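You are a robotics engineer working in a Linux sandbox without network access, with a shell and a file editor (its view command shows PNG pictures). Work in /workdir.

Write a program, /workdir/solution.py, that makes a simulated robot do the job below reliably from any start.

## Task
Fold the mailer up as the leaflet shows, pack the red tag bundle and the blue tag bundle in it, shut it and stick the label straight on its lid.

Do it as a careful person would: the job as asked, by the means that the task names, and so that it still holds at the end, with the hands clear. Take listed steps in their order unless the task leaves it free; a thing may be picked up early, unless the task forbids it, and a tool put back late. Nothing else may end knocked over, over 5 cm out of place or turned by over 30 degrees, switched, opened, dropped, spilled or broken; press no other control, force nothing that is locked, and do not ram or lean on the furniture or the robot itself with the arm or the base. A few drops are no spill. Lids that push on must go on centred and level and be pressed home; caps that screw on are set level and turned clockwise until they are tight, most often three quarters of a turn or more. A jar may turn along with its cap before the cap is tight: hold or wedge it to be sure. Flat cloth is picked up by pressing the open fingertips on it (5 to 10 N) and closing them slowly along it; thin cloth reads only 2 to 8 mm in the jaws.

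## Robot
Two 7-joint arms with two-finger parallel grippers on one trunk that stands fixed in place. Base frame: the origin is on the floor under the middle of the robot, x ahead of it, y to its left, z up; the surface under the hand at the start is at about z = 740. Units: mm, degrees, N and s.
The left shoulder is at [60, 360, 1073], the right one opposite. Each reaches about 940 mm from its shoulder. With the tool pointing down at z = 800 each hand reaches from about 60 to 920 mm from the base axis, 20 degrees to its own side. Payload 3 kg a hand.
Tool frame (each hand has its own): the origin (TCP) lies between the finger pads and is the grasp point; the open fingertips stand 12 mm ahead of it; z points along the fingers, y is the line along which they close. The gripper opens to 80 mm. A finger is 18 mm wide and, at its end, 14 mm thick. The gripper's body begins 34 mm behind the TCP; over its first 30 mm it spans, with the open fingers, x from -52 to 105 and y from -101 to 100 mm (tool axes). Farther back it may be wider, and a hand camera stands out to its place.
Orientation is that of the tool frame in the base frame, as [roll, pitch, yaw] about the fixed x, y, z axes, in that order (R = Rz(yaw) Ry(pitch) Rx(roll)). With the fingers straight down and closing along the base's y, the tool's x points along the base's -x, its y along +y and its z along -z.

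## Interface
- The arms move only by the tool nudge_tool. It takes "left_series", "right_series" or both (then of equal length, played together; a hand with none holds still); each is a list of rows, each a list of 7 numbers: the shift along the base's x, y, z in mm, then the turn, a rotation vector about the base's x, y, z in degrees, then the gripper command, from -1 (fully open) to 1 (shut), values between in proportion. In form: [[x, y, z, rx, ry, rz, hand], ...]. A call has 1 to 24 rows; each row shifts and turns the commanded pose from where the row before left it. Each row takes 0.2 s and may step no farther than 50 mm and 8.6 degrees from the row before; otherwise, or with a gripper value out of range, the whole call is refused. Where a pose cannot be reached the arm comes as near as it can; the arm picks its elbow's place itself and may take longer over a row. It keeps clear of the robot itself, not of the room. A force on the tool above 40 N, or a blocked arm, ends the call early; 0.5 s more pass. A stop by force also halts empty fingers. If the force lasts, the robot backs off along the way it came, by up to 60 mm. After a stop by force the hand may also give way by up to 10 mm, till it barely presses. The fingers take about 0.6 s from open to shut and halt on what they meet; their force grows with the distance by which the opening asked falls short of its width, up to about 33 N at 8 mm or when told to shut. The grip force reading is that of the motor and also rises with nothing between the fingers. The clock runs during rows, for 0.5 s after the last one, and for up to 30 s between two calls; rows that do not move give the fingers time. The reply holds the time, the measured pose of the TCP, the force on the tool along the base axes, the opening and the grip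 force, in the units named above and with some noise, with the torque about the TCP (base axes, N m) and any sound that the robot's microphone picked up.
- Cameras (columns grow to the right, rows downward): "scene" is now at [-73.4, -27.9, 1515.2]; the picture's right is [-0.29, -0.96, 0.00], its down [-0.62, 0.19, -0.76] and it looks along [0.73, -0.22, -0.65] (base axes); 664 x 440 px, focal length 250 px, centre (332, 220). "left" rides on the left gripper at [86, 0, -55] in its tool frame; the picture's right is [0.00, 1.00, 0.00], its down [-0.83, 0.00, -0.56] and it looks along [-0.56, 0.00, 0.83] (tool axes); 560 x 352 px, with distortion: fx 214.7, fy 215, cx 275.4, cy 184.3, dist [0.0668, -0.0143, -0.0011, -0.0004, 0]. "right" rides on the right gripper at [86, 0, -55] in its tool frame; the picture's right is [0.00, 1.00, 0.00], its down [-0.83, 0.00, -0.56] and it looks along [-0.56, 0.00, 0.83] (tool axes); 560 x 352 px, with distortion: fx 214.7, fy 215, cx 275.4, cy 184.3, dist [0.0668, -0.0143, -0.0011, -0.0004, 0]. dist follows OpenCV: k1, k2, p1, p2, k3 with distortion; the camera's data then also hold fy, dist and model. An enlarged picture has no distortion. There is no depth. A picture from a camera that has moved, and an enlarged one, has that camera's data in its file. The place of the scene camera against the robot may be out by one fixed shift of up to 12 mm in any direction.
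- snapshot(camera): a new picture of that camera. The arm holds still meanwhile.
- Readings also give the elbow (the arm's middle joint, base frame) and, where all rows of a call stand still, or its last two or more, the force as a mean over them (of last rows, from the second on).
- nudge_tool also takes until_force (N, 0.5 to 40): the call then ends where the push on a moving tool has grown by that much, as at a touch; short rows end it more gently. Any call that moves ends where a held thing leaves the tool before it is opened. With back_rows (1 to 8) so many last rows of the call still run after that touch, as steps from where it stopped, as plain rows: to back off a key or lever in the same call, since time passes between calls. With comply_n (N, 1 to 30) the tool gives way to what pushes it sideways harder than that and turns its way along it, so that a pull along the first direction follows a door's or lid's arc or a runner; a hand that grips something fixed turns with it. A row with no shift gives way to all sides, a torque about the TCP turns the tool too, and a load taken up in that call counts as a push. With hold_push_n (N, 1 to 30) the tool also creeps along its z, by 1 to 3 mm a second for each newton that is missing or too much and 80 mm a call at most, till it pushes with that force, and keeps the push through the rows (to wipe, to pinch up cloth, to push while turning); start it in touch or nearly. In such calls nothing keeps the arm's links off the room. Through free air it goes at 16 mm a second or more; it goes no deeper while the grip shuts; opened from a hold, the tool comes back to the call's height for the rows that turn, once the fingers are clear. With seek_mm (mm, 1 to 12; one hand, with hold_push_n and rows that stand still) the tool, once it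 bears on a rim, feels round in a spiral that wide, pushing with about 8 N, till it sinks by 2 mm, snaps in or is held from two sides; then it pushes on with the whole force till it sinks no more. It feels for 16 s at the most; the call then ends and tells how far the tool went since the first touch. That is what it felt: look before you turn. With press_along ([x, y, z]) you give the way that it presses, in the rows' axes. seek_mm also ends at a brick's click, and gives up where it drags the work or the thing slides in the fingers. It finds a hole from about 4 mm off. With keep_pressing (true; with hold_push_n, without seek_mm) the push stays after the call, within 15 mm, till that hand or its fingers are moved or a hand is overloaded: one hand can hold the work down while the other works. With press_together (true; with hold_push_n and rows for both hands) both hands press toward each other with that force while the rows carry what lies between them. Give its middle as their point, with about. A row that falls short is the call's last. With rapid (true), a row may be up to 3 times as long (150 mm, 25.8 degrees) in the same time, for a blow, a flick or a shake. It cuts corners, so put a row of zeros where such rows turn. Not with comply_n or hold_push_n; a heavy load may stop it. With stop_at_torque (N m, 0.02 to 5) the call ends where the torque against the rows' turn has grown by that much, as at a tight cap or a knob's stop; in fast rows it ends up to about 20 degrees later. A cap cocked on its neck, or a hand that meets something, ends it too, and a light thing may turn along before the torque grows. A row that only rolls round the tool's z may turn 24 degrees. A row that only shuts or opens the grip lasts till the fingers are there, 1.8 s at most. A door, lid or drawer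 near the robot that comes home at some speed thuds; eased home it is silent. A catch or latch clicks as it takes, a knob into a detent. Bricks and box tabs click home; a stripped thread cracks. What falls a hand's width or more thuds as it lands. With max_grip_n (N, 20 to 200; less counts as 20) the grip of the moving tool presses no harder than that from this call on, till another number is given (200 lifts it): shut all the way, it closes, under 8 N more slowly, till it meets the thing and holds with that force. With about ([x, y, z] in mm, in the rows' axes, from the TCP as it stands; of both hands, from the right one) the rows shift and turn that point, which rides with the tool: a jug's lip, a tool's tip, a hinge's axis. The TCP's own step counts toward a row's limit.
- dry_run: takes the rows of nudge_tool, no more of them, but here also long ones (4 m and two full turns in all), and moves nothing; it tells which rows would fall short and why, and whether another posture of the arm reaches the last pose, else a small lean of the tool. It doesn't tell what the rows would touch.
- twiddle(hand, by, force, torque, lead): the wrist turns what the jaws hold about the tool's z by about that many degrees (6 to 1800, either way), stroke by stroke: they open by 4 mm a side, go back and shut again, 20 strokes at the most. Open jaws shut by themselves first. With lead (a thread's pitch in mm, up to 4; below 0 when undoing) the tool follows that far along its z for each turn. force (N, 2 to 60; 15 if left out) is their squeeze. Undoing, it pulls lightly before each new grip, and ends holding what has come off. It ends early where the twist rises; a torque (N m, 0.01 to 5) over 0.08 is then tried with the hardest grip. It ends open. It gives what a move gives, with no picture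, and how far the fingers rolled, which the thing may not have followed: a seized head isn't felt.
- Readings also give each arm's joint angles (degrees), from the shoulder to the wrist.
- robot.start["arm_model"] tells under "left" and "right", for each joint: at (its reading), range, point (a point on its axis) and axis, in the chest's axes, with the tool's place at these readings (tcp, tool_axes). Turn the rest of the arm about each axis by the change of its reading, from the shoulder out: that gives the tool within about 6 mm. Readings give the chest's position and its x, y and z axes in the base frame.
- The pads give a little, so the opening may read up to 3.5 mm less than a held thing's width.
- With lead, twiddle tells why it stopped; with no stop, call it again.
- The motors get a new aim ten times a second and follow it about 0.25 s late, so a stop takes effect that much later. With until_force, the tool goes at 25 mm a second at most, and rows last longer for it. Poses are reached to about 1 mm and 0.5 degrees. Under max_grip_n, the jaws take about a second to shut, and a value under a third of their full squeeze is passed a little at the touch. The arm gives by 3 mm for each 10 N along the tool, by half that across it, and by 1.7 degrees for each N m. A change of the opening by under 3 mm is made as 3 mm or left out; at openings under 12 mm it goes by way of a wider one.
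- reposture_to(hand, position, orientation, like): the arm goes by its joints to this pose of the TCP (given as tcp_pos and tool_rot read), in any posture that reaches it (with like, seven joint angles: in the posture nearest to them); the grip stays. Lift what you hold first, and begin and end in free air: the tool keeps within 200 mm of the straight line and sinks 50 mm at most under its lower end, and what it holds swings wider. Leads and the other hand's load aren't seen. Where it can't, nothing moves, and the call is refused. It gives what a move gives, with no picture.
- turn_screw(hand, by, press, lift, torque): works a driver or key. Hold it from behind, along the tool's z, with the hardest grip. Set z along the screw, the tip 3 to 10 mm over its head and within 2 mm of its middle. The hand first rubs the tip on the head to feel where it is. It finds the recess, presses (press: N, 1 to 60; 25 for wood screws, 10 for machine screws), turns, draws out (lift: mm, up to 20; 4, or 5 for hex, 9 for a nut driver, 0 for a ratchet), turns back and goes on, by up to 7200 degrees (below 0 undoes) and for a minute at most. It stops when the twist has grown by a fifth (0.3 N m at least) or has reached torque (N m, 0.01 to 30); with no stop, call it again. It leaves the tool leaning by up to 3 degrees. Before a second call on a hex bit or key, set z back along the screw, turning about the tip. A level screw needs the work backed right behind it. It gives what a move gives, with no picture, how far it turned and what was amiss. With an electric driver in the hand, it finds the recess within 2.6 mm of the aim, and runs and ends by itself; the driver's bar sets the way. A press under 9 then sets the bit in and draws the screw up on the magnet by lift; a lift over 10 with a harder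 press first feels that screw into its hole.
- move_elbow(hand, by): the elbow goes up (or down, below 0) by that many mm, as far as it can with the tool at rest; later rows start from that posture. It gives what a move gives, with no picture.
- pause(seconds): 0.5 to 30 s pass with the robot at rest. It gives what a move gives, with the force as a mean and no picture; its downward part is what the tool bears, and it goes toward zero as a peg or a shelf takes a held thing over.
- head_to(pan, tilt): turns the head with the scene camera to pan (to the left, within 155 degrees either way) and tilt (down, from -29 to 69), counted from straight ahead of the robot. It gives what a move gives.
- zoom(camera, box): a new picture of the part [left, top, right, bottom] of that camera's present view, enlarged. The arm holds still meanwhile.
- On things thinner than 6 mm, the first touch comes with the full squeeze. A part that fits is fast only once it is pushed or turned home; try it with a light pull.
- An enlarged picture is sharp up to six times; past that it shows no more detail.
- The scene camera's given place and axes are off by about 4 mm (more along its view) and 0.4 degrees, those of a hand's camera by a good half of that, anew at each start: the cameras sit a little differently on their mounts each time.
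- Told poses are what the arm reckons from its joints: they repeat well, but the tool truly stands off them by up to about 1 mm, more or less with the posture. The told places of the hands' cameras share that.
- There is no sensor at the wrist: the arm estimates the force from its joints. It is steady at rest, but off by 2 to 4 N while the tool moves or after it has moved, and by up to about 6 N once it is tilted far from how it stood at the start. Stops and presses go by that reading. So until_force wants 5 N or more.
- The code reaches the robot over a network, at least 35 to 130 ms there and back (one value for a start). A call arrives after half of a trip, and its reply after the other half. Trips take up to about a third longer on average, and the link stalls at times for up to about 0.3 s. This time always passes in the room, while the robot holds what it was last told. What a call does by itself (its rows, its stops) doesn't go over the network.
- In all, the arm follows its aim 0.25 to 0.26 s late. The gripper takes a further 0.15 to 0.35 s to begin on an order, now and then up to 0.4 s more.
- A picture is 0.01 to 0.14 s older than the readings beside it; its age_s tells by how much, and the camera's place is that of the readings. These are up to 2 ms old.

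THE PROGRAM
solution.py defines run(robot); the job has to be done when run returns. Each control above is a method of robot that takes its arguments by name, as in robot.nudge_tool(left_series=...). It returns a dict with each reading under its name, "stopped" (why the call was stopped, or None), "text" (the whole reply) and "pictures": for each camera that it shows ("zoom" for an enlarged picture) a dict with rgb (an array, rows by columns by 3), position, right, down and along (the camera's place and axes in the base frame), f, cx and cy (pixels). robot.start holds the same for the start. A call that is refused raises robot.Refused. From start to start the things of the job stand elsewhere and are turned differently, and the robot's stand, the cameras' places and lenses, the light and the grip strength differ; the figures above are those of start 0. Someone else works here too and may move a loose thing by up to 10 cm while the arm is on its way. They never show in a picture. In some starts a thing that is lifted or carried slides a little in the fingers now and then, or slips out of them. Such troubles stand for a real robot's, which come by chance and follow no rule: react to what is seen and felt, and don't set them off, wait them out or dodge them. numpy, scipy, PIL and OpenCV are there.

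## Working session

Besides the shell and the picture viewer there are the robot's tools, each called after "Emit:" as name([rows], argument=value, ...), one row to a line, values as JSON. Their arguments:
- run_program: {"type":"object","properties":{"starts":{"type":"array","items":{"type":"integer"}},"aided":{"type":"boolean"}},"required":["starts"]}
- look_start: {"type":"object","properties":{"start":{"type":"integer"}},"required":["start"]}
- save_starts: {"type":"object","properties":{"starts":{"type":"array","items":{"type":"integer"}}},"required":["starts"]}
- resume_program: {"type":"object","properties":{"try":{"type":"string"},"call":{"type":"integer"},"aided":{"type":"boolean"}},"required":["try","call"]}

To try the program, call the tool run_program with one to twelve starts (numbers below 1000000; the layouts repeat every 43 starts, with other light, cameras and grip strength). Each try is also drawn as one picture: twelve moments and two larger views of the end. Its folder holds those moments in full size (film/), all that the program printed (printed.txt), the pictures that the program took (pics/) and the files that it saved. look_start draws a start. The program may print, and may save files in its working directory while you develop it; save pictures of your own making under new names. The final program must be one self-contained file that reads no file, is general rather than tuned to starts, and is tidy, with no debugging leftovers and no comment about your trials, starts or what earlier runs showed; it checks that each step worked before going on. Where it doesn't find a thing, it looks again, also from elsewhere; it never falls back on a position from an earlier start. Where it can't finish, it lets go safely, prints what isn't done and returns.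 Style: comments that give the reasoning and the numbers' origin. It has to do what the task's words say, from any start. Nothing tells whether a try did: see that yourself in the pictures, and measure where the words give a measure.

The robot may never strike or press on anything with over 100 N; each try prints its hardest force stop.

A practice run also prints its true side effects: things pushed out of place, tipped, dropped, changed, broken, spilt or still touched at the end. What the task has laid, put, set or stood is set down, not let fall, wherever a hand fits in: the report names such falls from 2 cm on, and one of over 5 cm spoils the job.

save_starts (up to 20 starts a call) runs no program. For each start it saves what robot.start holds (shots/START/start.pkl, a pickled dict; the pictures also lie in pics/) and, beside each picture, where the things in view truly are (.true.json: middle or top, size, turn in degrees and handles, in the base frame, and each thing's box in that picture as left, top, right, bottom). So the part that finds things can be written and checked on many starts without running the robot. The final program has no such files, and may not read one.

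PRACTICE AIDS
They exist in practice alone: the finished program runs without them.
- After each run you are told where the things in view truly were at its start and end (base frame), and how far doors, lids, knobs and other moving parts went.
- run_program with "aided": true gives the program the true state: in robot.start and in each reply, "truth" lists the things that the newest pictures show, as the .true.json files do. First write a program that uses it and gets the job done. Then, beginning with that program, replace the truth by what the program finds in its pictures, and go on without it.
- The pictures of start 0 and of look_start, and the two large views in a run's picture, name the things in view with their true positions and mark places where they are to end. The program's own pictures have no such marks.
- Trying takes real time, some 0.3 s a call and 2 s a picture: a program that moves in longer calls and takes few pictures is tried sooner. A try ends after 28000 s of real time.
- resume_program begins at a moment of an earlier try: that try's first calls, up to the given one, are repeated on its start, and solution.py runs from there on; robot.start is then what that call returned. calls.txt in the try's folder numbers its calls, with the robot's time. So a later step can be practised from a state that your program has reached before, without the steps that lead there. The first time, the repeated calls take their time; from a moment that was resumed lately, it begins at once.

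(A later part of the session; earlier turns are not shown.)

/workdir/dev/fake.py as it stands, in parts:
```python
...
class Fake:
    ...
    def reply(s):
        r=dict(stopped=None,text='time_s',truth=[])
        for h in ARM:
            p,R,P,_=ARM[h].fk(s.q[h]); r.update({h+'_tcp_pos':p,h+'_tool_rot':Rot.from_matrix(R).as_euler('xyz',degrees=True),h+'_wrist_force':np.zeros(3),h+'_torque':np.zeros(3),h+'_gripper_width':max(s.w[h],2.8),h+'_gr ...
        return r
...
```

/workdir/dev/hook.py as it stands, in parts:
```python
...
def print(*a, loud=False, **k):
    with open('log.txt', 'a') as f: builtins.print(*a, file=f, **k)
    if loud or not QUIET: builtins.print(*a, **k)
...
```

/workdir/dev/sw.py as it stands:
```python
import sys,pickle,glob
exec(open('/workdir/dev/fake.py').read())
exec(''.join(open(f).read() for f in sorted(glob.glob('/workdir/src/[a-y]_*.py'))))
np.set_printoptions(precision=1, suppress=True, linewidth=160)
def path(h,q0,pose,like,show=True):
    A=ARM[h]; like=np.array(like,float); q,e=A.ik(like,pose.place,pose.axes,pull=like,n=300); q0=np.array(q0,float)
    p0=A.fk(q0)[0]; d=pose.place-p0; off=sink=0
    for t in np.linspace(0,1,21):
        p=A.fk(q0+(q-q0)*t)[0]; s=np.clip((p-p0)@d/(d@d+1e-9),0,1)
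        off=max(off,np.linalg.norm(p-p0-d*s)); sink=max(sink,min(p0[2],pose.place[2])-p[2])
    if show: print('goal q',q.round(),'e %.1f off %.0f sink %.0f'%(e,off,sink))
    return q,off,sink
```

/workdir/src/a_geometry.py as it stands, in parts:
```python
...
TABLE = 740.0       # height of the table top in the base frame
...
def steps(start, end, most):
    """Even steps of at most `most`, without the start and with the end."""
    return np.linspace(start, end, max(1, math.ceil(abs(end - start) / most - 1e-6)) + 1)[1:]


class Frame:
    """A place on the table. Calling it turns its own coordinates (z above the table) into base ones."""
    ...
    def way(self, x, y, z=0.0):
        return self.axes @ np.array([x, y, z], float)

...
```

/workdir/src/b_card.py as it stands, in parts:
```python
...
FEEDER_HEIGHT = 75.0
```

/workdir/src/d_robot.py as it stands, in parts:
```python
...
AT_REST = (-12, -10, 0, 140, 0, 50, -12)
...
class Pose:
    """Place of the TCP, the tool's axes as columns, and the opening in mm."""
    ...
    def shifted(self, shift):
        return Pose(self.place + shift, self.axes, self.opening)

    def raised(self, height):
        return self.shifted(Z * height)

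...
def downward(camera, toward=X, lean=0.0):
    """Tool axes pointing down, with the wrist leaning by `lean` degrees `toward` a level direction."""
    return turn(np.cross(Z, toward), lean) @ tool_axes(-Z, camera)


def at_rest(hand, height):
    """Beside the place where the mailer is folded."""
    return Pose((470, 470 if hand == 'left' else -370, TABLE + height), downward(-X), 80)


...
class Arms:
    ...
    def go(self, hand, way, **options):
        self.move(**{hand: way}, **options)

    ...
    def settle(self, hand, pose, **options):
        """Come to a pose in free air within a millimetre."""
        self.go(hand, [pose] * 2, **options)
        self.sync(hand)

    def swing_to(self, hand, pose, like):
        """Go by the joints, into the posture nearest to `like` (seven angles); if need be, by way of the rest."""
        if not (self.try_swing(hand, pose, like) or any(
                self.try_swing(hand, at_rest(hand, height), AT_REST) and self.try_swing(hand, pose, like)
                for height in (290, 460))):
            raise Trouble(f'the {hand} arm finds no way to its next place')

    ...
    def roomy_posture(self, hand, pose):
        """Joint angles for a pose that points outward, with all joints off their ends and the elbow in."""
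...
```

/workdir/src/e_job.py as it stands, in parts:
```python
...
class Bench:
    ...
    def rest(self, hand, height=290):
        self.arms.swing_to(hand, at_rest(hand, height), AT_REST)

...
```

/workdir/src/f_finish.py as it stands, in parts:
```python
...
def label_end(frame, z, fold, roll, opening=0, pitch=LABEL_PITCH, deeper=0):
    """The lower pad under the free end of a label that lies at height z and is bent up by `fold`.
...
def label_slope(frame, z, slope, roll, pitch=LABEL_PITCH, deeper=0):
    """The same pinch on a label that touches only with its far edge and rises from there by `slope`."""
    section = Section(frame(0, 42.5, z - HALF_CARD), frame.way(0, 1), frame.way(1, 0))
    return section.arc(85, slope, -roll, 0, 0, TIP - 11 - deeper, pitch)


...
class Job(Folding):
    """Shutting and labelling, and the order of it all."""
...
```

```bash
cd /workdir; cat src/e_job.py | sed -n 420,800p
```

```text
    def bring_to_edge(self):
        """A flat card cannot be pinched off the table, so slide its front wall out over the edge."""
        # It sweeps a circle of 240 mm radius when it turns, so it is turned where the table is clear.
        clear = Frame(min(max(self.edge + 130, 470), self.leaflet - 255), 40, self.box.yaw)
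        if abs(wrap(self.box.yaw + 90)) > 25:
            self.slide_blank(Frame(*clear(0, -40)[:2], clear.yaw), 40, 180)
            self.slide_blank(Frame(clear.x - 40, clear.y, -90), 60, 30)
        # 35 mm of overhang suits the finger. Nearer than 256 mm the hand would meet the robot's base plate,
        # and farther out than 380 mm the wrist has no room.
        self.slide_blank(Frame(np.clip(self.edge - 35, 256, 380) + 111, 94, -90), 7, 7)

    def hook_front(self):
        """Lift the front wall and pinch it; tells whether the blank was still in place for that."""
        arms, box = self.arms, self.box
        overhangs = box(0, -111)[0] < self.edge - 15
        ready = front_hook(box, -1, 15) if overhangs else front_rub(box, 0, 15).raised(8)
        hold = lambda z, y=88: Pose(box(-48, y, z), downward(box.way(0, -1), box.way(0, 1), 35), 80)
        arms.swing_to('left', hold(200, 140), (-22, 56, 50, 105, -25, 72, 30))
        arms.swing_to('right', ready.raised(170), (15, 40, 40, 133, -105, 40, 52))
        arms.move(left=[hold(45)] * 2, right=[ready.raised(45)] * 2)
        if not self.unmoved(*HANDS):
            arms.move(**{hand: arms.aim[hand].raised(130) for hand in HANDS})
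            return False
        arms.move(left=[hold(26)] * 2, right=[ready] * 2, step=20)
        arms.sync(*HANDS)
        # With the back wall held down, floor and front wall rise as one, till the jaws can close on them.
        arms.go('left', [hold(13)] * 2, step=6)
        if overhangs:
            arms.go('right', [front_hook(box, -1)] * 2, step=6)
            self.lift_front([front_hook(box, fold) for fold in steps(-1, 58, 3)])
        else:
            self.rub_front()
        arms.wait(3)
        arms.go('right', [front_pinch(self.box, 63, tip=tip) for tip in steps(56, 30, 5)])
        arms.go('left', [hold(40, 98), hold(200, 140)])
        self.rest('left')
        return True

    def lift_front(self, way):
        self.arms.go('right', way)
        self.arms.go('right', [front_pinch(self.box, 63, opening, tip=56) for opening in (20, 0, 0, 0, 0)])
        self.pinches('right', 'front wall')

    def rub_front(self):
        """Where the table meets the robot's base plate, only the pad's friction can lift the edge.

        The edge creeps off the pad within a second, so the stroke starts quickly. Even one that
        loses the edge leaves it some 5 mm up, where the next finds more hold.
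        """
        arms = self.arms
        for _ in range(6):
            arms.go('right', [front_rub(self.box, 0, 15).raised(z) for z in (30, 8, -1, -1)], step=20)
            self.box = Frame(*self.box(0, 3)[:2], self.box.yaw)     # pushed till it slides, the push is known
            arms.go('right', front_rub(self.box, 0).raised(-1), step=3)
            with contextlib.suppress(Trouble):
                return self.lift_front([front_rub(self.box, fold) for fold in (2, 7, 13, 19, *steps(22, 58, 3))])
            arms.go('right', [front_rub(self.box, fold, 20) for fold in (58, 30)])
        raise Trouble('the front wall does not come off the table')

    def get_hold(self):
        for _ in range(4):
            self.bring_to_edge()
            if self.calibrate() and self.hook_front():
                return
            self.seek_blank()
        raise Trouble("the blank does not stay at the table's edge")

    def front_wall(self):
        """Crease the pinched front wall and take the blank by it to the first station."""
        arms, box = self.arms, self.box
        # Set the floor down on the table; the last 3 degrees slowly, as a pinched crease is stiff.
        box = Frame(max(box.x, self.edge + 110), box.y, box.yaw)
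        arms.go('right', [front_pinch(box, 70, tip=tip) for tip in (30, *steps(30, 3, 5), *steps(3, 0, .75))], step=15)
        arms.go('right', [front_pinch(box, fold) for fold in (*steps(70, 126, 5), *steps(126, 80, 6))])
        self.box, self.folds = self.stations()[0], {'front': 80, 'back': 25, 'lid': 0, 'tuck': 0}
        # A low elbow would swing out to the room's wall on the way; 1305 mm is near the top of its circle.
        arms.call('move_elbow', hand='right', by=max(5, 1305 - arms.reply['right_elbow'][2]))
        arms.go('right', [front_pinch(box.toward(self.box, t), 80, height=1) for t in steps(0, 1, .08)], step=20)
        self.pinches('right', 'front wall')

    def take_lid(self):
        """The first fold has left the back wall and the lid some 25 degrees up: pinch the tuck flap there."""
        arms = self.arms
        arms.swing_to('left', tuck_pinch(self.box, 'left', 24, back=60, lag=-15).raised(120), (10, 40, 0, 110, 60, 90, -60))
        arms.grip('left', 80)
        self.measure('left', back=8)
        at = lambda *rest, **options: tuck_pinch(self.box, 'left', 24, *rest, lag=-10, **options)
        arms.go('left', [at(80, back=60), at(80)])
        arms.grip('left', 0)
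        self.pinches('left', 'tuck flap')

    def crease_front(self):
        """The hand cannot roll far enough with the wall pinched, so one fingertip lays it nearly flat."""
        arms, box = self.arms, self.box

        def push(fold, x=-20):
            u, h = -42 * cos(fold) - HALF_CARD * sin(fold), 42 * sin(fold) + HALF_CARD * (1 - cos(fold))
            return Section(box(x, -DEPTH), box.way(0, 1), box.way(1, 0)).pose(u, h, 0, 30, -15, TIP)

        arms.go('right', [front_pinch(box, 75)] + [front_pinch(box, 75, 30)] * 3 + [push(62, GRIP_X), push(62)])
        arms.go('right', [push(fold) for fold in (*steps(62, 125, 6), *steps(125, 152, 3))])
        for fold in (158, 164, 170):    # from 140 degrees on the ears bear on the side flaps and give slowly
            arms.go('right', [push(fold - 3), push(fold)])
            arms.wait(2)
        arms.go('right', [push(fold) for fold in steps(170, 72, 7)] + [front_pinch(box, 86, 30)])
        arms.grip('right', 0)
        self.pinches('right', 'front wall')
        self.folds.update({'front': 87, 'right front ear': -30, 'left front ear': -30})

    def back_wall(self):
        """Raise the back wall by the tuck flap, on the way to the second station, and crease it there."""
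        arms, start, goal = self.arms, self.box, self.stations()[1]
        arms.go('left', [tuck_pinch(start, 'left', fold, height=-1, lag=np.interp(fold, (24, 36), (-10, 0)))
                         for fold in steps(24, 55, 4)])
        way = [(Frame(*start.toward(goal, t * t).origin[:2], start.toward(goal, t).yaw), 55 + 35 * t)
               for t in steps(0, 1, .07)]
        arms.move(left=[tuck_pinch(box, 'left', fold) for box, fold in way],
                  right=[front_pinch(box, 86, height=1) for box, _ in way], step=20)
        self.pinches('left', 'tuck flap')
        arms.wait(2)
        # Ease the crease's spring off, or it would tip the box backward once the front is free.
        arms.go('left', [tuck_pinch(goal, 'left', 83, height=-1), tuck_pinch(goal, 'left', 76, height=-2, lag=-7)])
        self.box, self.folds['back'] = goal, 76
        arms.go('right', [front_pinch(goal, 86)] + [front_pinch(goal, 86, 40)] * 3 + [front_pinch(goal, 86, 40).backed(45)])
        arms.go('right', [self.over_flap('right', 150)] * 2)
        self.measure('right', right_front_ear=20, left_front_ear=20)
        arms.settle('right', self.over_flap('right', 24))
        arms.go('right', [self.over_flap('right', 12)] * 2, step=4)
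        x = -self.box.to_own(arms.pose('left').place)[0]
        at = lambda fold, opening=0: tuck_pinch(self.box, 'left', fold, opening, x=x,
                                                lag=np.interp(fold, (76, 90, 100, 149), (-7, 0, 0, 14)))
        arms.go('left', [at(fold) for fold in steps(76, 149, 5)])
        arms.wait(4)
        arms.go('left', [at(fold) for fold in steps(149, 90, 5)])
        self.renew_hold('left')
        self.folds['back'] = 90
        arms.go('right', self.over_flap('right', 30))

    def renew_hold(self, hand):
        """Loosen the pinch on the tuck flap, so that the box settles on the table, and take it afresh."""
        self.arms.go(hand, [self.arms.aim[hand].opened(30)] * 3 + [holder(self.box, hand, 30)])
        self.arms.go(hand, [holder(self.box, hand)] * 4 + [holder(self.box, hand, height=-1)])
        self.pinches(hand, 'tuck flap')

    def over_flap(self, hand, height):
        """Over the end of that side's flat flap, looking at the box; at 12 mm the fingertips hold it down."""
        s = SIDE[hand]
        return Pose(self.box(180 * s, 0, height), downward(self.box.way(s, 0)), 56)

    def inspect_side(self, hand, **loose):
        self.arms.go(hand, [self.over_flap(hand, 150)] * 2)
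        return self.measure(hand, **loose)

    def back_ear(self, hand):
        arms, box, s = self.arms, self.box, SIDE[hand]

        def push(fold):
            # The outer finger pushes the ear. The pitch keeps the hand off the lid and its wing, and from
            # -12 degrees on the plug on the hand's back passes in front of the wing.
            by = lambda folds, values: np.interp(fold, folds, values)
            opening = by((0, 20, 60, 90, 130), (80, 62, 72, 72, 28))
            return ear_pose(box, hand, 1, 88, fold, by((0, 90, 130), (42, 43, 42)), by((0, 20, 45), (24, 32, 36)), opening,
                            opening / 2 - by((90, 130), (HALF_CARD, 7)), 8, np.clip(fold, 0, 90),
                            by((0, 20, 45, 60, 90, 130), (34, 37, 27, 20, 19, 22)))

        outside = push(-12).shifted(box.way(60 * s, 0, 45))
        arms.swing_to(hand, outside.raised(120), (-14, 42, 39, 91, 5, 63, -100))
        arms.go(hand, outside)
        arms.settle(hand, push(-12))
        arms.go(hand, [push(fold) for fold in steps(-12, 128, 6)])
        arms.wait(4)
        arms.go(hand, [push(fold) for fold in steps(128, 70, 10)] + [push(70).shifted(box.way(10 * s, -30, 90))])

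    def front_ear(self, hand):
        arms, box = self.arms, self.box
        pinch = lambda fold, opening=0, height=38: ear_pose(box, hand, -1, 90, fold, 35, height, opening)
        arms.go(hand, [pinch(-15, 76, 120), pinch(-15, 76)])     # turned like this, the hand comes down clear of the wing
        arms.grip(hand, 0)
        self.pinches(hand, 'front ear')

        def sweep(fold, height=38):
            # Beyond square, the outer finger's front corner pushes on alone. An ear that stuck out over
            # the side flap would be lifted by it, and would tip the front wall outward.
            corner = ear_pose(box, hand, -1, 90, fold, np.interp(fold, (90, 120), (26, 38)), height, 24, 12 - HALF_CARD, yaw=90)
            return corner.shifted(box.way(0, 9 - HALF_CARD * cos(fold)))

        arms.go(hand, [pinch(fold) for fold in steps(-15, 90, 7)] + [pinch(90, 8), sweep(90), sweep(90)])
        arms.go(hand, [sweep(fold) for fold in steps(90, 152, 6)])
        arms.wait(3)
        arms.go(hand, [sweep(fold) for fold in steps(152, 78, 8)] + [sweep(78, 110)])

    def ears(self, hand):
        """Turn that side's two ears in; the other hand holds the lid."""
        back, front = hand + ' back ear', hand + ' front ear'
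        to_do = [(back, 0, self.back_ear), (front, -28, self.front_ear)]
        self.inspect_side(hand)
        for _ in range(2):
            for _, _, turn_in in to_do:
                turn_in(hand)
            self.folds.update({back: 75, front: 88})
            view = self.inspect_side(hand, **{back: 15, front: 15}).views[0]
            to_do = [(ear, was, turn_in) for ear, was, turn_in in to_do if not self.has_left(view, ear, was)]
            if not to_do:
                return
        raise Trouble(f'the {to_do[0][0]} does not stay turned in')

    def lift_flap(self, hand):
        """Get a finger under that side's flap, while the other hand tips the box, and crease it upward."""
        arms, box, s, other = self.arms, self.box, SIDE[hand], OTHER[hand]
        section = Section(box(WIDTH * s, 0), box.way(-s, 0), box.way(0, -1))
        # Rolled by 35 degrees, the lower finger reaches 24 mm in under an edge that is 30 mm up.
        hook = lambda x: section.pose(WIDTH - x, 30, -35, 76, -38, TIP - 24)
        held = arms.aim[other]
        tipped = lambda deg: held.raised(.5).turned(box(-211 * s, 0), box.way(0, -s), deg)

        def lift(fold):
            opening = np.interp(fold, (25, 50), (76, 24))
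            return section.arc(120, fold, -35, opening, -opening / 2, TIP - 24, pitch=np.interp(fold, (30, 70), (0, 10)))

        arms.swing_to(hand, hook(234).raised(170), (5, 40, 10, 110, -10, 50, -10))
        # 6 degrees would do, but a box that turns in the pinch by 4 takes its flap 20 mm away and 30 mm down.
        arms.move(**{hand: hook(234), other: tipped(10)})
        arms.go(hand, [hook(190)] * 2, step=10)
        arms.move(**{hand: [hook(190).shifted(box.way(1.5 * k * s, 0, 2.5 * k)) for k in range(1, 8)] + [lift(24)],
                     other: [tipped(deg) for deg in steps(10, 0, 1.5)] + [held]})
        arms.go(hand, [lift(fold) for fold in steps(24, 82, 4)])
        arms.wait(3)
        arms.go(hand, [lift(fold) for fold in steps(82, 42, 8)] + [lift(38).opened(50), lift(38).opened(50).backed(40)])

    def raise_side(self, hand):
        arms, outer, other = self.arms, hand + ' outer', OTHER[hand]
        for _ in range(3):
            self.lift_flap(hand)
            self.pinches(other, 'tuck flap')
            self.folds[outer] = 42
            arms.go(hand, [self.over_flap(hand, 170).shifted(self.box.way(30 * SIDE[hand], 0))] * 2)
            view = self.measure(hand, **{outer: 15}).views[0]
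            if np.linalg.norm(arms.pose(other).place - holder(self.box, other).place) > 6:     # it slid in the pinch
                self.renew_hold(other)
                self.measure(hand)
            if self.has_left(view, outer, 0):
                return
        raise Trouble(f'the {hand} side flap does not come up')

    def roll_side(self, hand):
        """Stand the flap up and roll its inner wall over the ears."""
        arms, box, s = self.arms, self.box, SIDE[hand]
        section = Section(box(WIDTH * s, -8), box.way(-s, 0), box.way(0, -1))
        back = 25 + FINGER      # the inner finger's back does the pushing

        def push(fold, out=0):
            # The jaws open only on the way up, which keeps the low side of the hand in from the feeder.
            u = -104 * cos(fold) - HALF_CARD * sin(fold) - np.interp(fold, (35, 75), (14, 0)) - out
            opening = np.interp(fold, (42, 70), (14, 50))
            return section.pose(u, HALF_CARD + 104 * sin(fold), -30, opening, opening / 2 + FINGER, TIP, pitch=8)

        def over(fold):
            radius = np.interp(fold, (0, 90), (47, 58))
            return section.pose(radius * sin(fold) - HALF_CARD * cos(fold), RIM + radius * cos(fold) + HALF_CARD * sin(fold),
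                                np.interp(fold, (0, 80), (-30, 0)), 50, back, TIP, pitch=np.interp(fold, (40, 90), (8, 4)))

        # The outer finger's face stands at u while the inner one sweeps the inner wall down.
        astride = lambda u, z, opening: section.pose(u, z, 0, opening, -opening / 2, TIP, pitch=4)
        arms.go(hand, push(38, 16).raised(70))
        arms.settle(hand, push(38, 16))
        arms.go(hand, [push(fold) for fold in steps(34, 90, 5)] + [over(fold) for fold in steps(0, 90, 7)])
        arms.go(hand, [astride(-5, 42, 50), astride(-3, 42, 50), astride(-3, 24, 50)], step=4)
        arms.go(hand, [astride(-2, 20, 38)] * 2 + [astride(-2, 18, 26)] * 3)
        if arms.opening(hand) > 30:
            raise Trouble(f'the {hand} inner wall does not go down')

    def lock_side(self, hand):
        """Press the inner wall's two tabs into the floor, with the jaws still astride the wall."""
        arms, box = self.arms, self.box
        # Here z is the height of the palm, which meets the wall's top at 61 mm and presses with 20 N at 48.
        home = lambda z, opening: wall_grip(box, hand, opening, z - PALM)
        # The slots leave the tabs 1.4 mm of play, and under a load the tabs do not slide. So the jaws shut to
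        # centre the wall, set the tabs over the slots with an opening near 10 mm, and only then does the palm press.
        # The jaws meet an opening to within a millimetre, hence the several tries.
        arms.heard = ''
        for opening in (10.2, 0, 10.8, 9.8, 11.4) * 2:
            arms.go(hand, [home(63, 0)] * 4 + [home(63, 15)] * 3 + [home(63, opening)] * 5)
            with contextlib.suppress(Trouble):      # tabs that stand on the floor stop the press
                arms.go(hand, [home(z, opening) for z in (60, 57, 55, 53, 51, 50, 50)]
                        + [home(z, 14) for z in (50, 50, 50, 49.5, 49, 48, 48)], until_force=35)
            arms.go(hand, [home(z, 14) for z in (58, 63)])
            if arms.heard.count('click') >= 2:
                break
        else:
            raise Trouble(f"the {hand} wall's tabs do not click into the floor")
        arms.go(hand, [home(66, 24)] * 3 + [wall_grip(box, hand, 24)])
        self.folds.update({f'{hand} {name}': 90 for name in ('outer', 'top', 'inner', 'front ear', 'back ear')})

    def leave_tuck(self, hand):
        held = self.arms.aim[hand].opened(40)
        self.arms.go(hand, [held] * 3 + [held.backed(50), held.backed(50).shifted(self.box.way(150 * SIDE[hand], 0, 20))])

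    def put_back(self, **loose):
        """Find the open box from above and, if it has been moved, put it where both arms can work on it."""
        for hand in HANDS:
            self.rest(hand)
        for _ in range(3):
            self.look_down('right', **loose)
            if self.box.gap(self.stations()[2]) < 30 or self.folds['lid'] > 10:     # a lowered lid bars the grip
                self.arms.go('right', self.over_flap('right', 290))
                return
            self.carry_box(self.stations()[2])
        raise Trouble('the box does not stay in its place')

    def take_tuck(self, hand):
        arms = self.arms
        for _ in range(3):
            # The flap is pinched where it stands, or the box would slide; pressed down, it can be drawn upright.
            lean = self.folds['back'] + self.folds['lid'] - 91.5
            at = holder(self.box, hand, 60, 1).shifted(self.box.way(0, -(LID + 40) * sin(np.clip(lean, -5, 8))))
            arms.swing_to(hand, at.backed(50).shifted(self.box.way(60 * SIDE[hand], 0, 10)), AT_TUCK)
            arms.go(hand, [at.backed(50)] * 2)
            if self.box.gap(self.stations()[2]) < 30 and self.unmoved(hand):
                with contextlib.suppress(Trouble):
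                    arms.go(hand, [at] + [at.opened(0)] * 5 + [at.opened(0).raised(-2)] * 2 + [holder(self.box, hand, height=-1)])
                    return self.pinches(hand, 'tuck flap')
            self.leave_tuck(hand)
            self.put_back()
        raise Trouble(f'the {hand} hand does not get hold of the tuck flap')

    def change_sides(self):
        """Take the box by its finished wall to the third station, where the hands swap their roles."""
        arms, start = self.arms, self.box
        arms.go('right', [wall_grip(start, 'right')] * 4)
        self.leave_tuck('left')
        self.box = self.stations()[2]
        arms.go('right', [wall_grip(start.toward(self.box, t), 'right') for t in steps(0, 1, .1)])
        arms.go('right', [wall_grip(self.box, 'right', 30)] * 3 + [wall_grip(self.box, 'right', 30, 90)])
        self.inspect_side('right')
        self.take_tuck('right')

    def wing(self, hand, start=-15, lid=0):
        """Turn that side's wing in from the fold `start`, with the hand pointing at it from the side."""
        arms, box, s = self.arms, self.box, SIDE[hand]

        def push(fold, opening, radius=47):
            # The front finger's tip rolls on the wing's outer face: with its back up to 90 degrees, then its pad.
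            across, radius = (opening / 2 + FINGER, radius) if fold <= 90 else (opening / 2, radius - FINGER)
            x = 77 + radius * cos(fold) + HALF_CARD * sin(fold) + 9 * sin(25)
            y = 52.5 - radius * sin(fold) + HALF_CARD * cos(fold)
            upright = Pose(box(s * x, y + across, 120), tool_axes(box.way(-s * cos(25), 0, -sin(25)), Z), opening)
            return upright.backed(TIP).turned(box(0, DEPTH, RIM), box.way(1, 0), lid)

        before = lambda fold: push(fold, np.interp(fold, (0, 70), (20, 48)), np.interp(fold, (-15, 0, 90), (45, 43, 47)))
        beyond = lambda fold: push(fold, np.interp(fold, (90, 125, 156), (48, 34, 16)))
        outside = before(start).shifted(box.way(45 * s, 0))
        arms.swing_to(hand, outside.raised(30), (5, 45, -10, 100, 80, 70, -20))
        arms.go(hand, outside)
        arms.settle(hand, before(start))
        arms.go(hand, [*map(before, steps(start, 90, 8)), *map(beyond, steps(90, 156, 8))])
        arms.wait(2)
        arms.go(hand, [*map(beyond, steps(156, 91, 10))]
                + [beyond(91).shifted(box.way(x * s, 0, z)) for x, z in ((60, 0), (90, 190))])
        self.folds[hand + ' wing'] = 90

    def wings(self):
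        self.arms.go('left', wall_grip(self.box, 'left', 24, 90))
        self.inspect_side('left')
        self.wing('left')
        self.leave_tuck('right')
        self.take_tuck('left')
        self.inspect_side('right')
        self.wing('right')
        self.leave_tuck('left')

    def set_wings(self):
        """A wing that sticks out would land on the side wall and keep the lid from shutting."""
        for _ in range(4):
            self.put_back(right_wing=15, left_wing=15, lid=10)
            hand = min(HANDS, key=lambda hand: self.folds[hand + ' wing'])
            if self.folds[hand + ' wing'] > 82 or self.folds['lid'] > 35:       # by then the wings are inside
                return
            self.wing(hand, self.folds[hand + ' wing'] - 20, self.folds['lid'])
        raise Trouble("the lid's wings do not stay turned in")
```

```bash
cd /workdir; cat dev/hook.py | head -120; python3 - <<'P'
import pickle
d=pickle.load(open('/workdir/dev/labels.pkl','rb')); print(type(d), list(d.items())[:3] if isinstance(d,dict) else d[:3])
d=pickle.load(open('/workdir/dev/lay3.pkl','rb')); print(type(d), list(d.items())[:2] if isinstance(d,dict) else d[:2])
P
```

```text
# ---- development hook
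from PIL import Image
import pickle, sys
np.set_printoptions(precision=1, suppress=True, linewidth=160)
VERBOSE = 1
import builtins
QUIET = True
def print(*a, loud=False, **k):
    with open('log.txt', 'a') as f: builtins.print(*a, file=f, **k)
    if loud or not QUIET: builtins.print(*a, **k)
def _short(n): return ''.join(w[0] for w in n.split()[1:]).upper()
def _abbr(n): return ''.join(w[0] for w in n.split()).upper()
class Spy:
    def __init__(s, r): s.r = r; s.T = {}; s.fresh = {}; s.start = r.start; s.Refused = r.Refused; s.n = 0; s.pic = None; s.npic = 0; s.elb = (0, 0)
    def __getattr__(s, name):
        def f(**k):
            try: r = getattr(s.r, name)(**k); s.n += 1
            except s.Refused as e: print('   refused', s.n, str(e)[:260]); raise
            if 'right_elbow' in r: s.elb = min(s.elb, (round(r['right_elbow'][1]), s.n))
            if name in ('snapshot', 'zoom'):
                s.fresh = {x['name']: x for x in r.get('truth', [])}; s.T.update(s.fresh); s.npic += 1
            odd = [l for l in r['text'].split('\n') if any(w in l for w in ('stopped in', 'heard', 'out of reach', 'short'))]
            if odd and VERBOSE:
                odd = ' / '.join(odd).replace('the force on the tool ', 'F ').replace('the commanded pose is now the measured one', '').replace('stopped in ', '')
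                print('   !%d' % s.n, odd[:330], *([np.round(r['right_elbow'])] if 'blocked' in odd else []), loud=not any(w in odd for w in ('click, click', 'left the tool', 'as much as was asked')))
            return r
        return f
def _err(f, t): return '%.1f,%.1f,%.1f' % (*(f.axes.T @ (np.array([*t['centre'][:2], TABLE]) - f.origin))[:2], wrap(t['yaw'] - f.yaw, 180))
def _folds(spy): return ' '.join('%s=%.0f' % (_short(n), x['now']) for n, x in sorted(spy.fresh.items()) if abs(x.get('now', 0)) > 2.5 and n.startswith('mailer'))
def instrument(job, spy):
    def wrapm(n):
        f = getattr(job, n)
        def w(*a, **k):
            r = f(*a, **k); t = spy.T.get('mailer'); tag = '%d %s%s' % (spy.n, n, ' ' + a[0][0] if a and isinstance(a[0], str) else '')
            if n == 'survey':
                print(tag, 'edge %.0f leaf %.0f' % (job.edge, job.leaflet), *[k[0] + ':' + _err(fr, spy.T[k]) for k, fr in (('mailer', job.box), ('label', job.label), ('red tag bundle', job.bundles['red']), ('blue tag bundle', job.bundles['blue'])) if k in spy.T])
            elif n == 'measure':
                print(' ', tag, 'err', t and _err(job.box, t), 'n%d b%.2f' % (r.support, r.bare), ' '.join('%s~%.0f' % (_abbr(k), job.folds[k.replace('_', ' ')]) for k in [x.replace('_', ' ') for x in k]), '|', _folds(spy))
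            elif n == 'find_label': print(' ', tag, _err(job.label, spy.T['label']))
            elif n == 'sight_label': print(' ', tag, r.frame, 'n%d' % r.support, np.round(job.arms.reply['right_joint angles']), np.round(job.arms.reply['right_elbow'])); Image.fromarray(draw_fit(r)).save('p_sight.png')
            elif n == 'unmoved': print(' ', tag, r)
            elif n == 'follow_blank': print(' ', tag, job.box, 'd%.0f' % r, t and _err(job.box, t))
            elif n == 'calibrate': print(tag, t and _err(job.box, t), *job.arms.mounts.values())
            elif n == 'take_bundle': t = spy.T.get(a[0] + ' tag bundle'); print(' ', tag, t and _err(job.bundles[a[0]], t), 'w%.1f' % job.arms.opening('left'))
            else: print(tag, *(['q', np.round(job.arms.reply['right_joint angles'])] if n in ('crease_tuck', 'take_label') else [job.folds['lid']] if n == 'shut' else [(job.arms.pose(OTHER[a[0]]).place - holder(job.box, OTHER[a[0]]).place) @ job.box.axes] if n in ('ears', 'raise_side') else []), *(['elbow', spy.elb] if spy.elb[0] < -430 else [])); spy.elb = (0, 0)
            pickle.dump({k: v for k, v in job.__dict__.items() if k in ('edge', 'leaflet', 'folds')} | dict(model=job.arms.model, box=(job.box.x, job.box.y, job.box.yaw), label=(job.label.x, job.label.y, job.label.yaw), bundles={c: (b.x, b.y, b.yaw) for c, b in job.bundles.items()}, mounts={k: v.tolist() for k, v in job.arms.mounts.items()}, aim={h: (p.place.tolist(), p.axes.tolist(), p.opening) for h, p in job.arms.aim.items()}), open('state_%03d_%s.pkl' % (spy.n, n), 'wb'))
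            return r
        w.step = n; setattr(job, n, w)
    for n in 'survey take_bundle park_bundles follow_blank calibrate measure hook_front get_hold front_wall take_lid crease_front back_wall renew_hold lift_flap ears raise_side roll_side lock_side change_sides wing wings bring_to_edge crease_tuck pack fill anchor put_back set_wings unmoved carry_box take_tuck shut find_label take_label sight_label bring_label stick_label smooth_label'.split(): wrapm(n)
    go = job.arms.go
    def g(hand, way, **k):
        if k.get('until_force') == 35: wallpeek(job, hand, 'TAB %s %.1f' % (hand[0], way[0].opening))
        go(hand, way, **k)
    job.arms.go = g
def draw_fit(r):
    v = r.views[0]; im = v.data['rgb'].copy()
    for u in v.project(LABEL.place(LABEL.border, r.frame, r.folds)): cv2.circle(im, tuple(np.round(u).astype(int).tolist()), 0, (255, 0, 255), -1)
    return im
def restore(job, st):
    job.edge, job.leaflet, job.folds = st['edge'], st['leaflet'], st['folds']
    job.arms.model = st.get('model') or job.arms.model
    job.box, job.label = Frame(*st['box']), Frame(*st['label']); job.bundles = {c: Frame(*b) for c, b in st['bundles'].items()}
    job.arms.mounts = {k: np.array(v) for k, v in st['mounts'].items()}
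    job.arms.aim = {h: Pose(p, np.array(a), o) for h, (p, a, o) in st['aim'].items()}
def run(robot):
    spy = Spy(robot); job = Job(spy); instrument(job, spy)
    try: MAIN(job)
    except Trouble as e:
        import traceback
        print('TROUBLE', spy.n, e, [(f.name, f.lineno) for f in traceback.extract_tb(e.__traceback__) if f.name not in ('w', 'run', 'MAIN', 'go', 'move')], loud=True)
        for h in HANDS: print(h, job.box and job.box.to_own(job.arms.pose(h).place), job.arms.force(h), job.arms.opening(h), np.round(job.arms.reply[h + '_joint angles']), loud=True)
        for c in ('scene', 'left', 'right'): Image.fromarray(spy.snapshot(camera=c)['pictures'][c]['rgb']).save('p_end_%s.png' % c); print(_folds(spy))
def MAIN(job):
    for _, f, *a in job.plan(): f(*a)
    summary(job)
def summary(job):
    spy = job.arms.robot; Image.fromarray(job.arms.look('right').data['rgb']).save('p_final.png'); T = spy.T; lid = T['mailer lid']; b = Frame(*lid['centre'][:2], job.box.yaw)
    print('END lid', lid['now'], 'label', _err(b, T['label']), T['label']['foot_top_z'], loud=True)
def peek(job, name=None, cams=('right',), r=200, hs='lr'):
    a = job.arms; spy = a.robot; o = []
    for h in HANDS:
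        if h[0] in hs: o.append('%s %s e%s F%s w%.1f' % (h[0], job.box.to_own(a.pose(h).place), (a.pose(h).place - a.aim[h].place) @ job.box.axes, a.force(h) @ job.box.axes, a.opening(h)))
    F = {}
    for c in cams:
        if c == 'scene':
            if job.whole_view is None: job.whole_view = a.look('scene')
            v = a.zoom(job.whole_view, job.box(0, 0, 60), r)
        else: v = a.look(c)
        F.update(spy.fresh)
        if name: Image.fromarray(v.data['rgb']).save('p_%s_%s.png' % (name, c[0]))
    spy.fresh = F; t = F.get('mailer')
    print('  >', name, *o, '\n      ', _folds(spy), t and '@%s t%.0f' % (_err(job.box, t), t['tilt']))
def trace(job, cams=('right',), hs='r', only=None):
    f = job.arms.move; n = [0]
    def w(*a, **k):
        try: f(*a, **k)
        finally:
            n[0] += 1
            if only is None or n[0] in only: peek(job, 't%02d' % n[0], cams, hs=hs)
    job.arms.move = w
def go_on(job, first, last=None):
    plan = job.plan(); names = [(' '.join([getattr(f, 'step', f.__name__), *[x for x in a if isinstance(x, str)]])) for _, f, *a in plan]
    for _, f, *a in plan[names.index(first):last and names.index(last) + 1]: f(*a)
def trace_all(job, cams=('left', 'right'), hs='lr'):
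    n = [0]
    for name in ('move', 'swing_to'):
        def w(*a, f=getattr(job.arms, name), name=name, **k):
            try: f(*a, **k)
            finally:
                n[0] += 1; peek(job, 't%02d%s' % (n[0], name[0]), cams, hs=hs)
        setattr(job.arms, name, w)
def wallpeek(job, hand, tag):
    a = job.arms; spy = a.robot; a.look(hand); T = spy.fresh; g = lambda n: T['mailer %s %s' % (hand, n)]['now']
    try: o, t, i = g('outer wall'), g('wall top'), g('inner wall'); x = 88.3 + 57 * cos(o) + 6.7 * cos(o + t) + 57 * cos(o + t + i); s = 'O%.1f T%.1f I%.1f tab%.1f' % (o, t, i, x) + ''.join(' %s%.1f' % (n[7], T[n]['now']) for n in ('mailer back wall', 'mailer front wall', 'mailer lid') if n in T)
    except KeyError: s = '?'
    p = job.box.to_own(a.pose(hand).place); print(' ', tag, 'z%.1f e%.1f' % (p[2], (a.pose(hand).place - a.aim[hand].place)[2]), 'F', a.force(hand) @ job.box.axes, 'w%.1f' % a.opening(hand), s)
def upto_home(job, hand):
    class Stop(Exception): pass
<class 'dict'> [(0, (594, -340, -71)), (1, (648, -492, -115)), (2, (677, -467, -72))]
<class 'dict'> [(0, {'edge': 385, 'leaf': (np.float64(862.95), np.float64(124.5), np.float64(5.710593137499643)), 'foot': np.float64(852.0), 'yp': 497}), (1, {'edge': 435, 'leaf': (np.float64(924.9107142857143), np.float64(-247.5), np.float64(10.124671655397817)), 'foot': np.float64(894.0), 'yp': 347})]
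```

```bash
cd /workdir; cat > /tmp/t1.py <<'P'
exec(open('/workdir/dev/sw.py').read())
L=pickle.load(open('/workdir/dev/labels.pkl','rb')); LY=pickle.load(open('/workdir/dev/lay3.pkl','rb'))
res={}
for k,(x,y,yaw) in L.items():
    f=Fake(); job=Job(f); arms=job.arms; arms.reply['chest position']=[0,0,1073]
    oc=arms.call
    def call(c,**a):
        r=oc(c,**a); r['chest position']=[0,0,1073]; return r
    arms.call=call
    job.label=Frame(x,y,yaw); job.edge=LY[k]['edge']
    roll=30
    lift = lambda fold, opening: label_end(job.label, FEEDER_HEIGHT, fold, roll, opening)
    outside = lift(-15, 60).shifted(job.label.way(0, -25))
    job.rest('right')
    arms.swing_to('right', outside.raised(55), arms.roomy_posture('right', outside.raised(35)))
    arms.settle('right', outside)
    arms.go('right', [lift(fold, 60) for fold in (-15, *steps(-15, 90 - roll, 8))], step=8)
    arms.go('right', [label_slope(job.label, FEEDER_HEIGHT, slope, roll) for slope in (22, 35, 50)], step=5)
    arms.go('right', [arms.aim['right'].shifted(job.label.way(0, -15, z)) for z in (25, 25)], step=10)
    q0=f.q['right'].copy()
    shown = Pose((max(430, job.edge + 70), -130, TABLE + 200), downward(-X, -Y, 40), 0)
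    o=[path('right',q0,shown.raised(h),AT_REST,False)[1:] for h in (0,90,200)]
    o+=[path('right',q0,at_rest('right',h),AT_REST,False)[1:] for h in (290,460)]
    print(k,(x,y,yaw),q0.round().astype(int),' '.join('%3.0f/%-3.0f'%t for t in o))
    res[k]=(q0,arms.aim['right'].place,arms.aim['right'].axes)
pickle.dump(res,open('/workdir/dev/after_take.pkl','wb'))
P
python3 /tmp/t1.py
```

```text
0 (594, -340, -71) [ -18    8   27  143 -100   43   -1]  55/16   47/0    40/0    47/0    87/0  
1 (648, -492, -115) [-12  23  14 119 -69  64  -4]  45/24   45/0    32/0    14/0    38/0  
2 (677, -467, -72) [  -9   18    0  127 -109   30   -5]  17/0    13/0    40/0    48/0   104/0  
3 (659, -448, -98) [ -7  19  10 125 -79  54  -6]  40/18   37/0    21/0    24/0    55/0  
4 (657, -557, -91) [ -43   22   31  126 -100   47   -9]  41/23   37/0    23/0    29/0    71/0  
5 (613, -294, -110) [ -9  26  35 119 -64  80   5]  64/26   72/2    55/0    24/0    37/0  
6 (405, -515, -73) [ -74  -25   58  165 -155   17   49]  77/0    92/0   125/0    93/0   143/0  
7 (555, -459, -71) [ -11    2    2  148 -120   32    7]  23/3    15/0    45/0    49/0   110/0  
8 (498, -342, -102) [-29   4  50 148 -66  63   6]  76/27   63/3    33/0    32/0    41/0  
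9 (728, -439, -119) [ -5  36  14  97 -63  76  -8]  39/22   40/0    31/0    12/0    37/0  
10 (638, -460, -109) [ -8  20  12 124 -71  61  -4]  49/23   47/0    31/0    18/0    42/0  
11 (686, -556, -75) [ -42   23   26  122 -115   33  -11]  24/6    17/0    29/0    38/0    98/0  
12 (730, -439, -91) [ -6  27   7 114 -82  50 -13]  41/20   37/0    22/0    28/0    65/0  
13 (753, -452, -121) [ -3  41  11  90 -60  77 -11]  41/26   42/1    33/0    19/0    41/0  
14 (474, -522, -96) [-12  -5   0 158 -99  42   5]  32/15   26/0    23/0    22/0    76/0  
15 (668, -434, -115) [-10  27  18 114 -66  71  -3]  37/19   38/0    27/0    13/0    36/0  
16 (579, -456, -55) [ -11    6   -2  142 -146   22   18]  24/0    40/0    76/0    70/0   143/0  
17 (795, -522, -74) [ -23   35   13  102 -100   33  -22]  21/2    14/0    27/0    46/0    96/0  
18 (539, -425, -73) [  -9    0    5  152 -112   35    5]  32/9    21/0    37/0    46/0    99/0  
19 (675, -418, -94) [ -9  21  14 123 -81  54  -7]  42/18   40/0    26/0    27/0    59/0  
20 (637, -421, -64) [  -1   12   -5  135 -119   28    3]  20/0    17/0    50/0    55/0   115/0  
21 (560, -412, -80) [-14   3  15 148 -99  42   2]  44/14   33/0    25/0    40/0    82/0  
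22 (590, -419, -106) [-14  14  23 134 -73  62   0]  54/22   51/0    32/0    27/0    44/0  
23 (595, -436, -70) [  -1    7   -5  142 -115   32    4]  26/6    17/0    41/0    48/0   105/0  
24 (559, -483, -64) [ -31    4   16  146 -136   27   11]  18/0    32/0    66/0    60/0   131/0  
25 (591, -361, -103) [-19  16  35 132 -72  67   2]  76/29   68/5    42/0    33/0    46/0  
26 (488, -504, -115) [-38   2  36 149 -73  57   4]  49/24   44/0    30/0    16/0    42/0  
27 (439, -499, -62) [  28  -21  -58  166 -149   33    2]  22/0    36/0    71/0    74/0   156/0  
28 (506, -463, -108) [-17   2  20 149 -74  56   3]  51/22   43/0    25/0    19/0    44/0  
29 (725, -357, -51) [  -2   23    0  118 -121   21   -4]  16/0    32/0    68/0    75/0   135/0  
30 (497, -407, -81) [  0  -5   3 158 -98  42   5]  44/15   30/0    22/0    34/0    77/0  
31 (608, -415, -101) [-13  15  21 133 -76  59  -1]  55/22   52/0    32/0    28/0    50/0  
32 (772, -404, -94) [ -8  34  16 102 -78  59 -15]  37/20   37/0    27/0    24/0    60/0  
33 (650, -345, -120) [  5  28  13 110 -55  78   1]  40/19   45/0    33/0     6/0    29/0  
34 (650, -268, -83) [-19  24  41 125 -85  65  -4]  72/32   79/4    67/0    40/0    67/0  
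35 (618, -477, -61) [ -18   11    4  135 -134   24    8]  19/0    33/0    66/0    63/0   133/0  
36 (563, -539, -69) [ -61    8   40  143 -135   28    6]  24/4    25/0    54/0    48/0   125/0  
37 (598, -354, -58) [ -11    7   12  143 -120   31    4]  31/5    22/0    54/0    60/0   114/0  
38 (624, -447, -115) [-10  20  17 123 -67  67  -1]  42/20   42/0    28/0    17/0    36/0  
39 (515, -558, -86) [ -62    2   41  150 -116   34    5]  27/10   23/0    37/0    36/0   102/0  
40 (606, -386, -109) [-15  19  29 128 -69  69   2]  57/24   58/0    41/0    27/0    40/0  
41 (595, -363, -110) [-17  20  34 128 -67  73   4]  63/25   65/1    46/0    30/0    39/0  
42 (420, -399, -106) [ 16  -9   0 162 -67  59   8]  64/23   52/1    31/0     5/0    29/0  
```

```bash
cd /workdir; tail -30 runs/208_start135/log.txt | cut -c1-330
```

```text
  302 take_bundle b -6.3,1.1,0.0 w39.0
  305 measure r err -2.2,-0.2,-0.1 n291 b0.00  | LBE=90 LFE=90 LIW=90 LLW=88 LOW=90 LWT=89
  308 measure r err -2.8,-0.8,0.3 n257 b0.00  | FW=90 LBE=90 LFE=90 LIW=90 LLW=88 LOW=90 LWT=89 L=-12 RFE=90 RIW=89 RWT=90
  310 measure l err 1.1,-0.1,-0.2 n81 b0.00  | FW=90 LBE=90 LFE=90 LIW=90 LLW=88 LOW=90 LWT=89 L=-12 RFE=90 RIW=89 RWT=90
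315 pack b
  317 measure l err 1.0,0.8,-0.1 n243 b0.00  | BW=91 FW=90 LIW=90 LLW=88 LWT=89 L=-12 RIW=89 RLW=88 ROW=90 RWT=90 TF=58
317 fill
  321 measure r err -0.2,0.9,0.0 n228 b0.00 RW~88 LW~89 L~-12 | BW=91 FW=90 LIW=90 LLW=88 LOW=90 LWT=89 L=-12 RIW=89 RLW=88 RWT=90 TF=58
322 put_back
322 set_wings
  325 unmoved r True
326 anchor
338 shut 90
  342 find_label 0.9,-0.2,-0.6
352 take_label q [ -71.  -24.   55.  166. -154.   18.   46.]
   refused 352 it found no way there; nothing moved
   refused 352 it found no way there; nothing moved
   refused 352 it found no way there; nothing moved
   refused 352 it found no way there; nothing moved
   refused 352 it found no way there; nothing moved
   refused 352 it found no way there; nothing moved
   refused 352 it found no way there; nothing moved
   refused 352 it found no way there; nothing moved
   refused 352 it found no way there; nothing moved
TROUBLE 352 the right arm finds no way to its next place [('stick_label', 1697), ('bring_label', 1683), ('sight_label', 1666), ('swing_to', 644)]
left [-463.3 -270.3  290.2] [ 0.5  1.1 -0.7] 75.8 [-17. -19.   2. 145.   1.  53. -16.]
right [500.8 -19.4 166.7] [ 2.1 -0.3 -0.1] 0.4 [ -71.  -24.   55.  166. -154.   18.   46.]
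RWT=90
```

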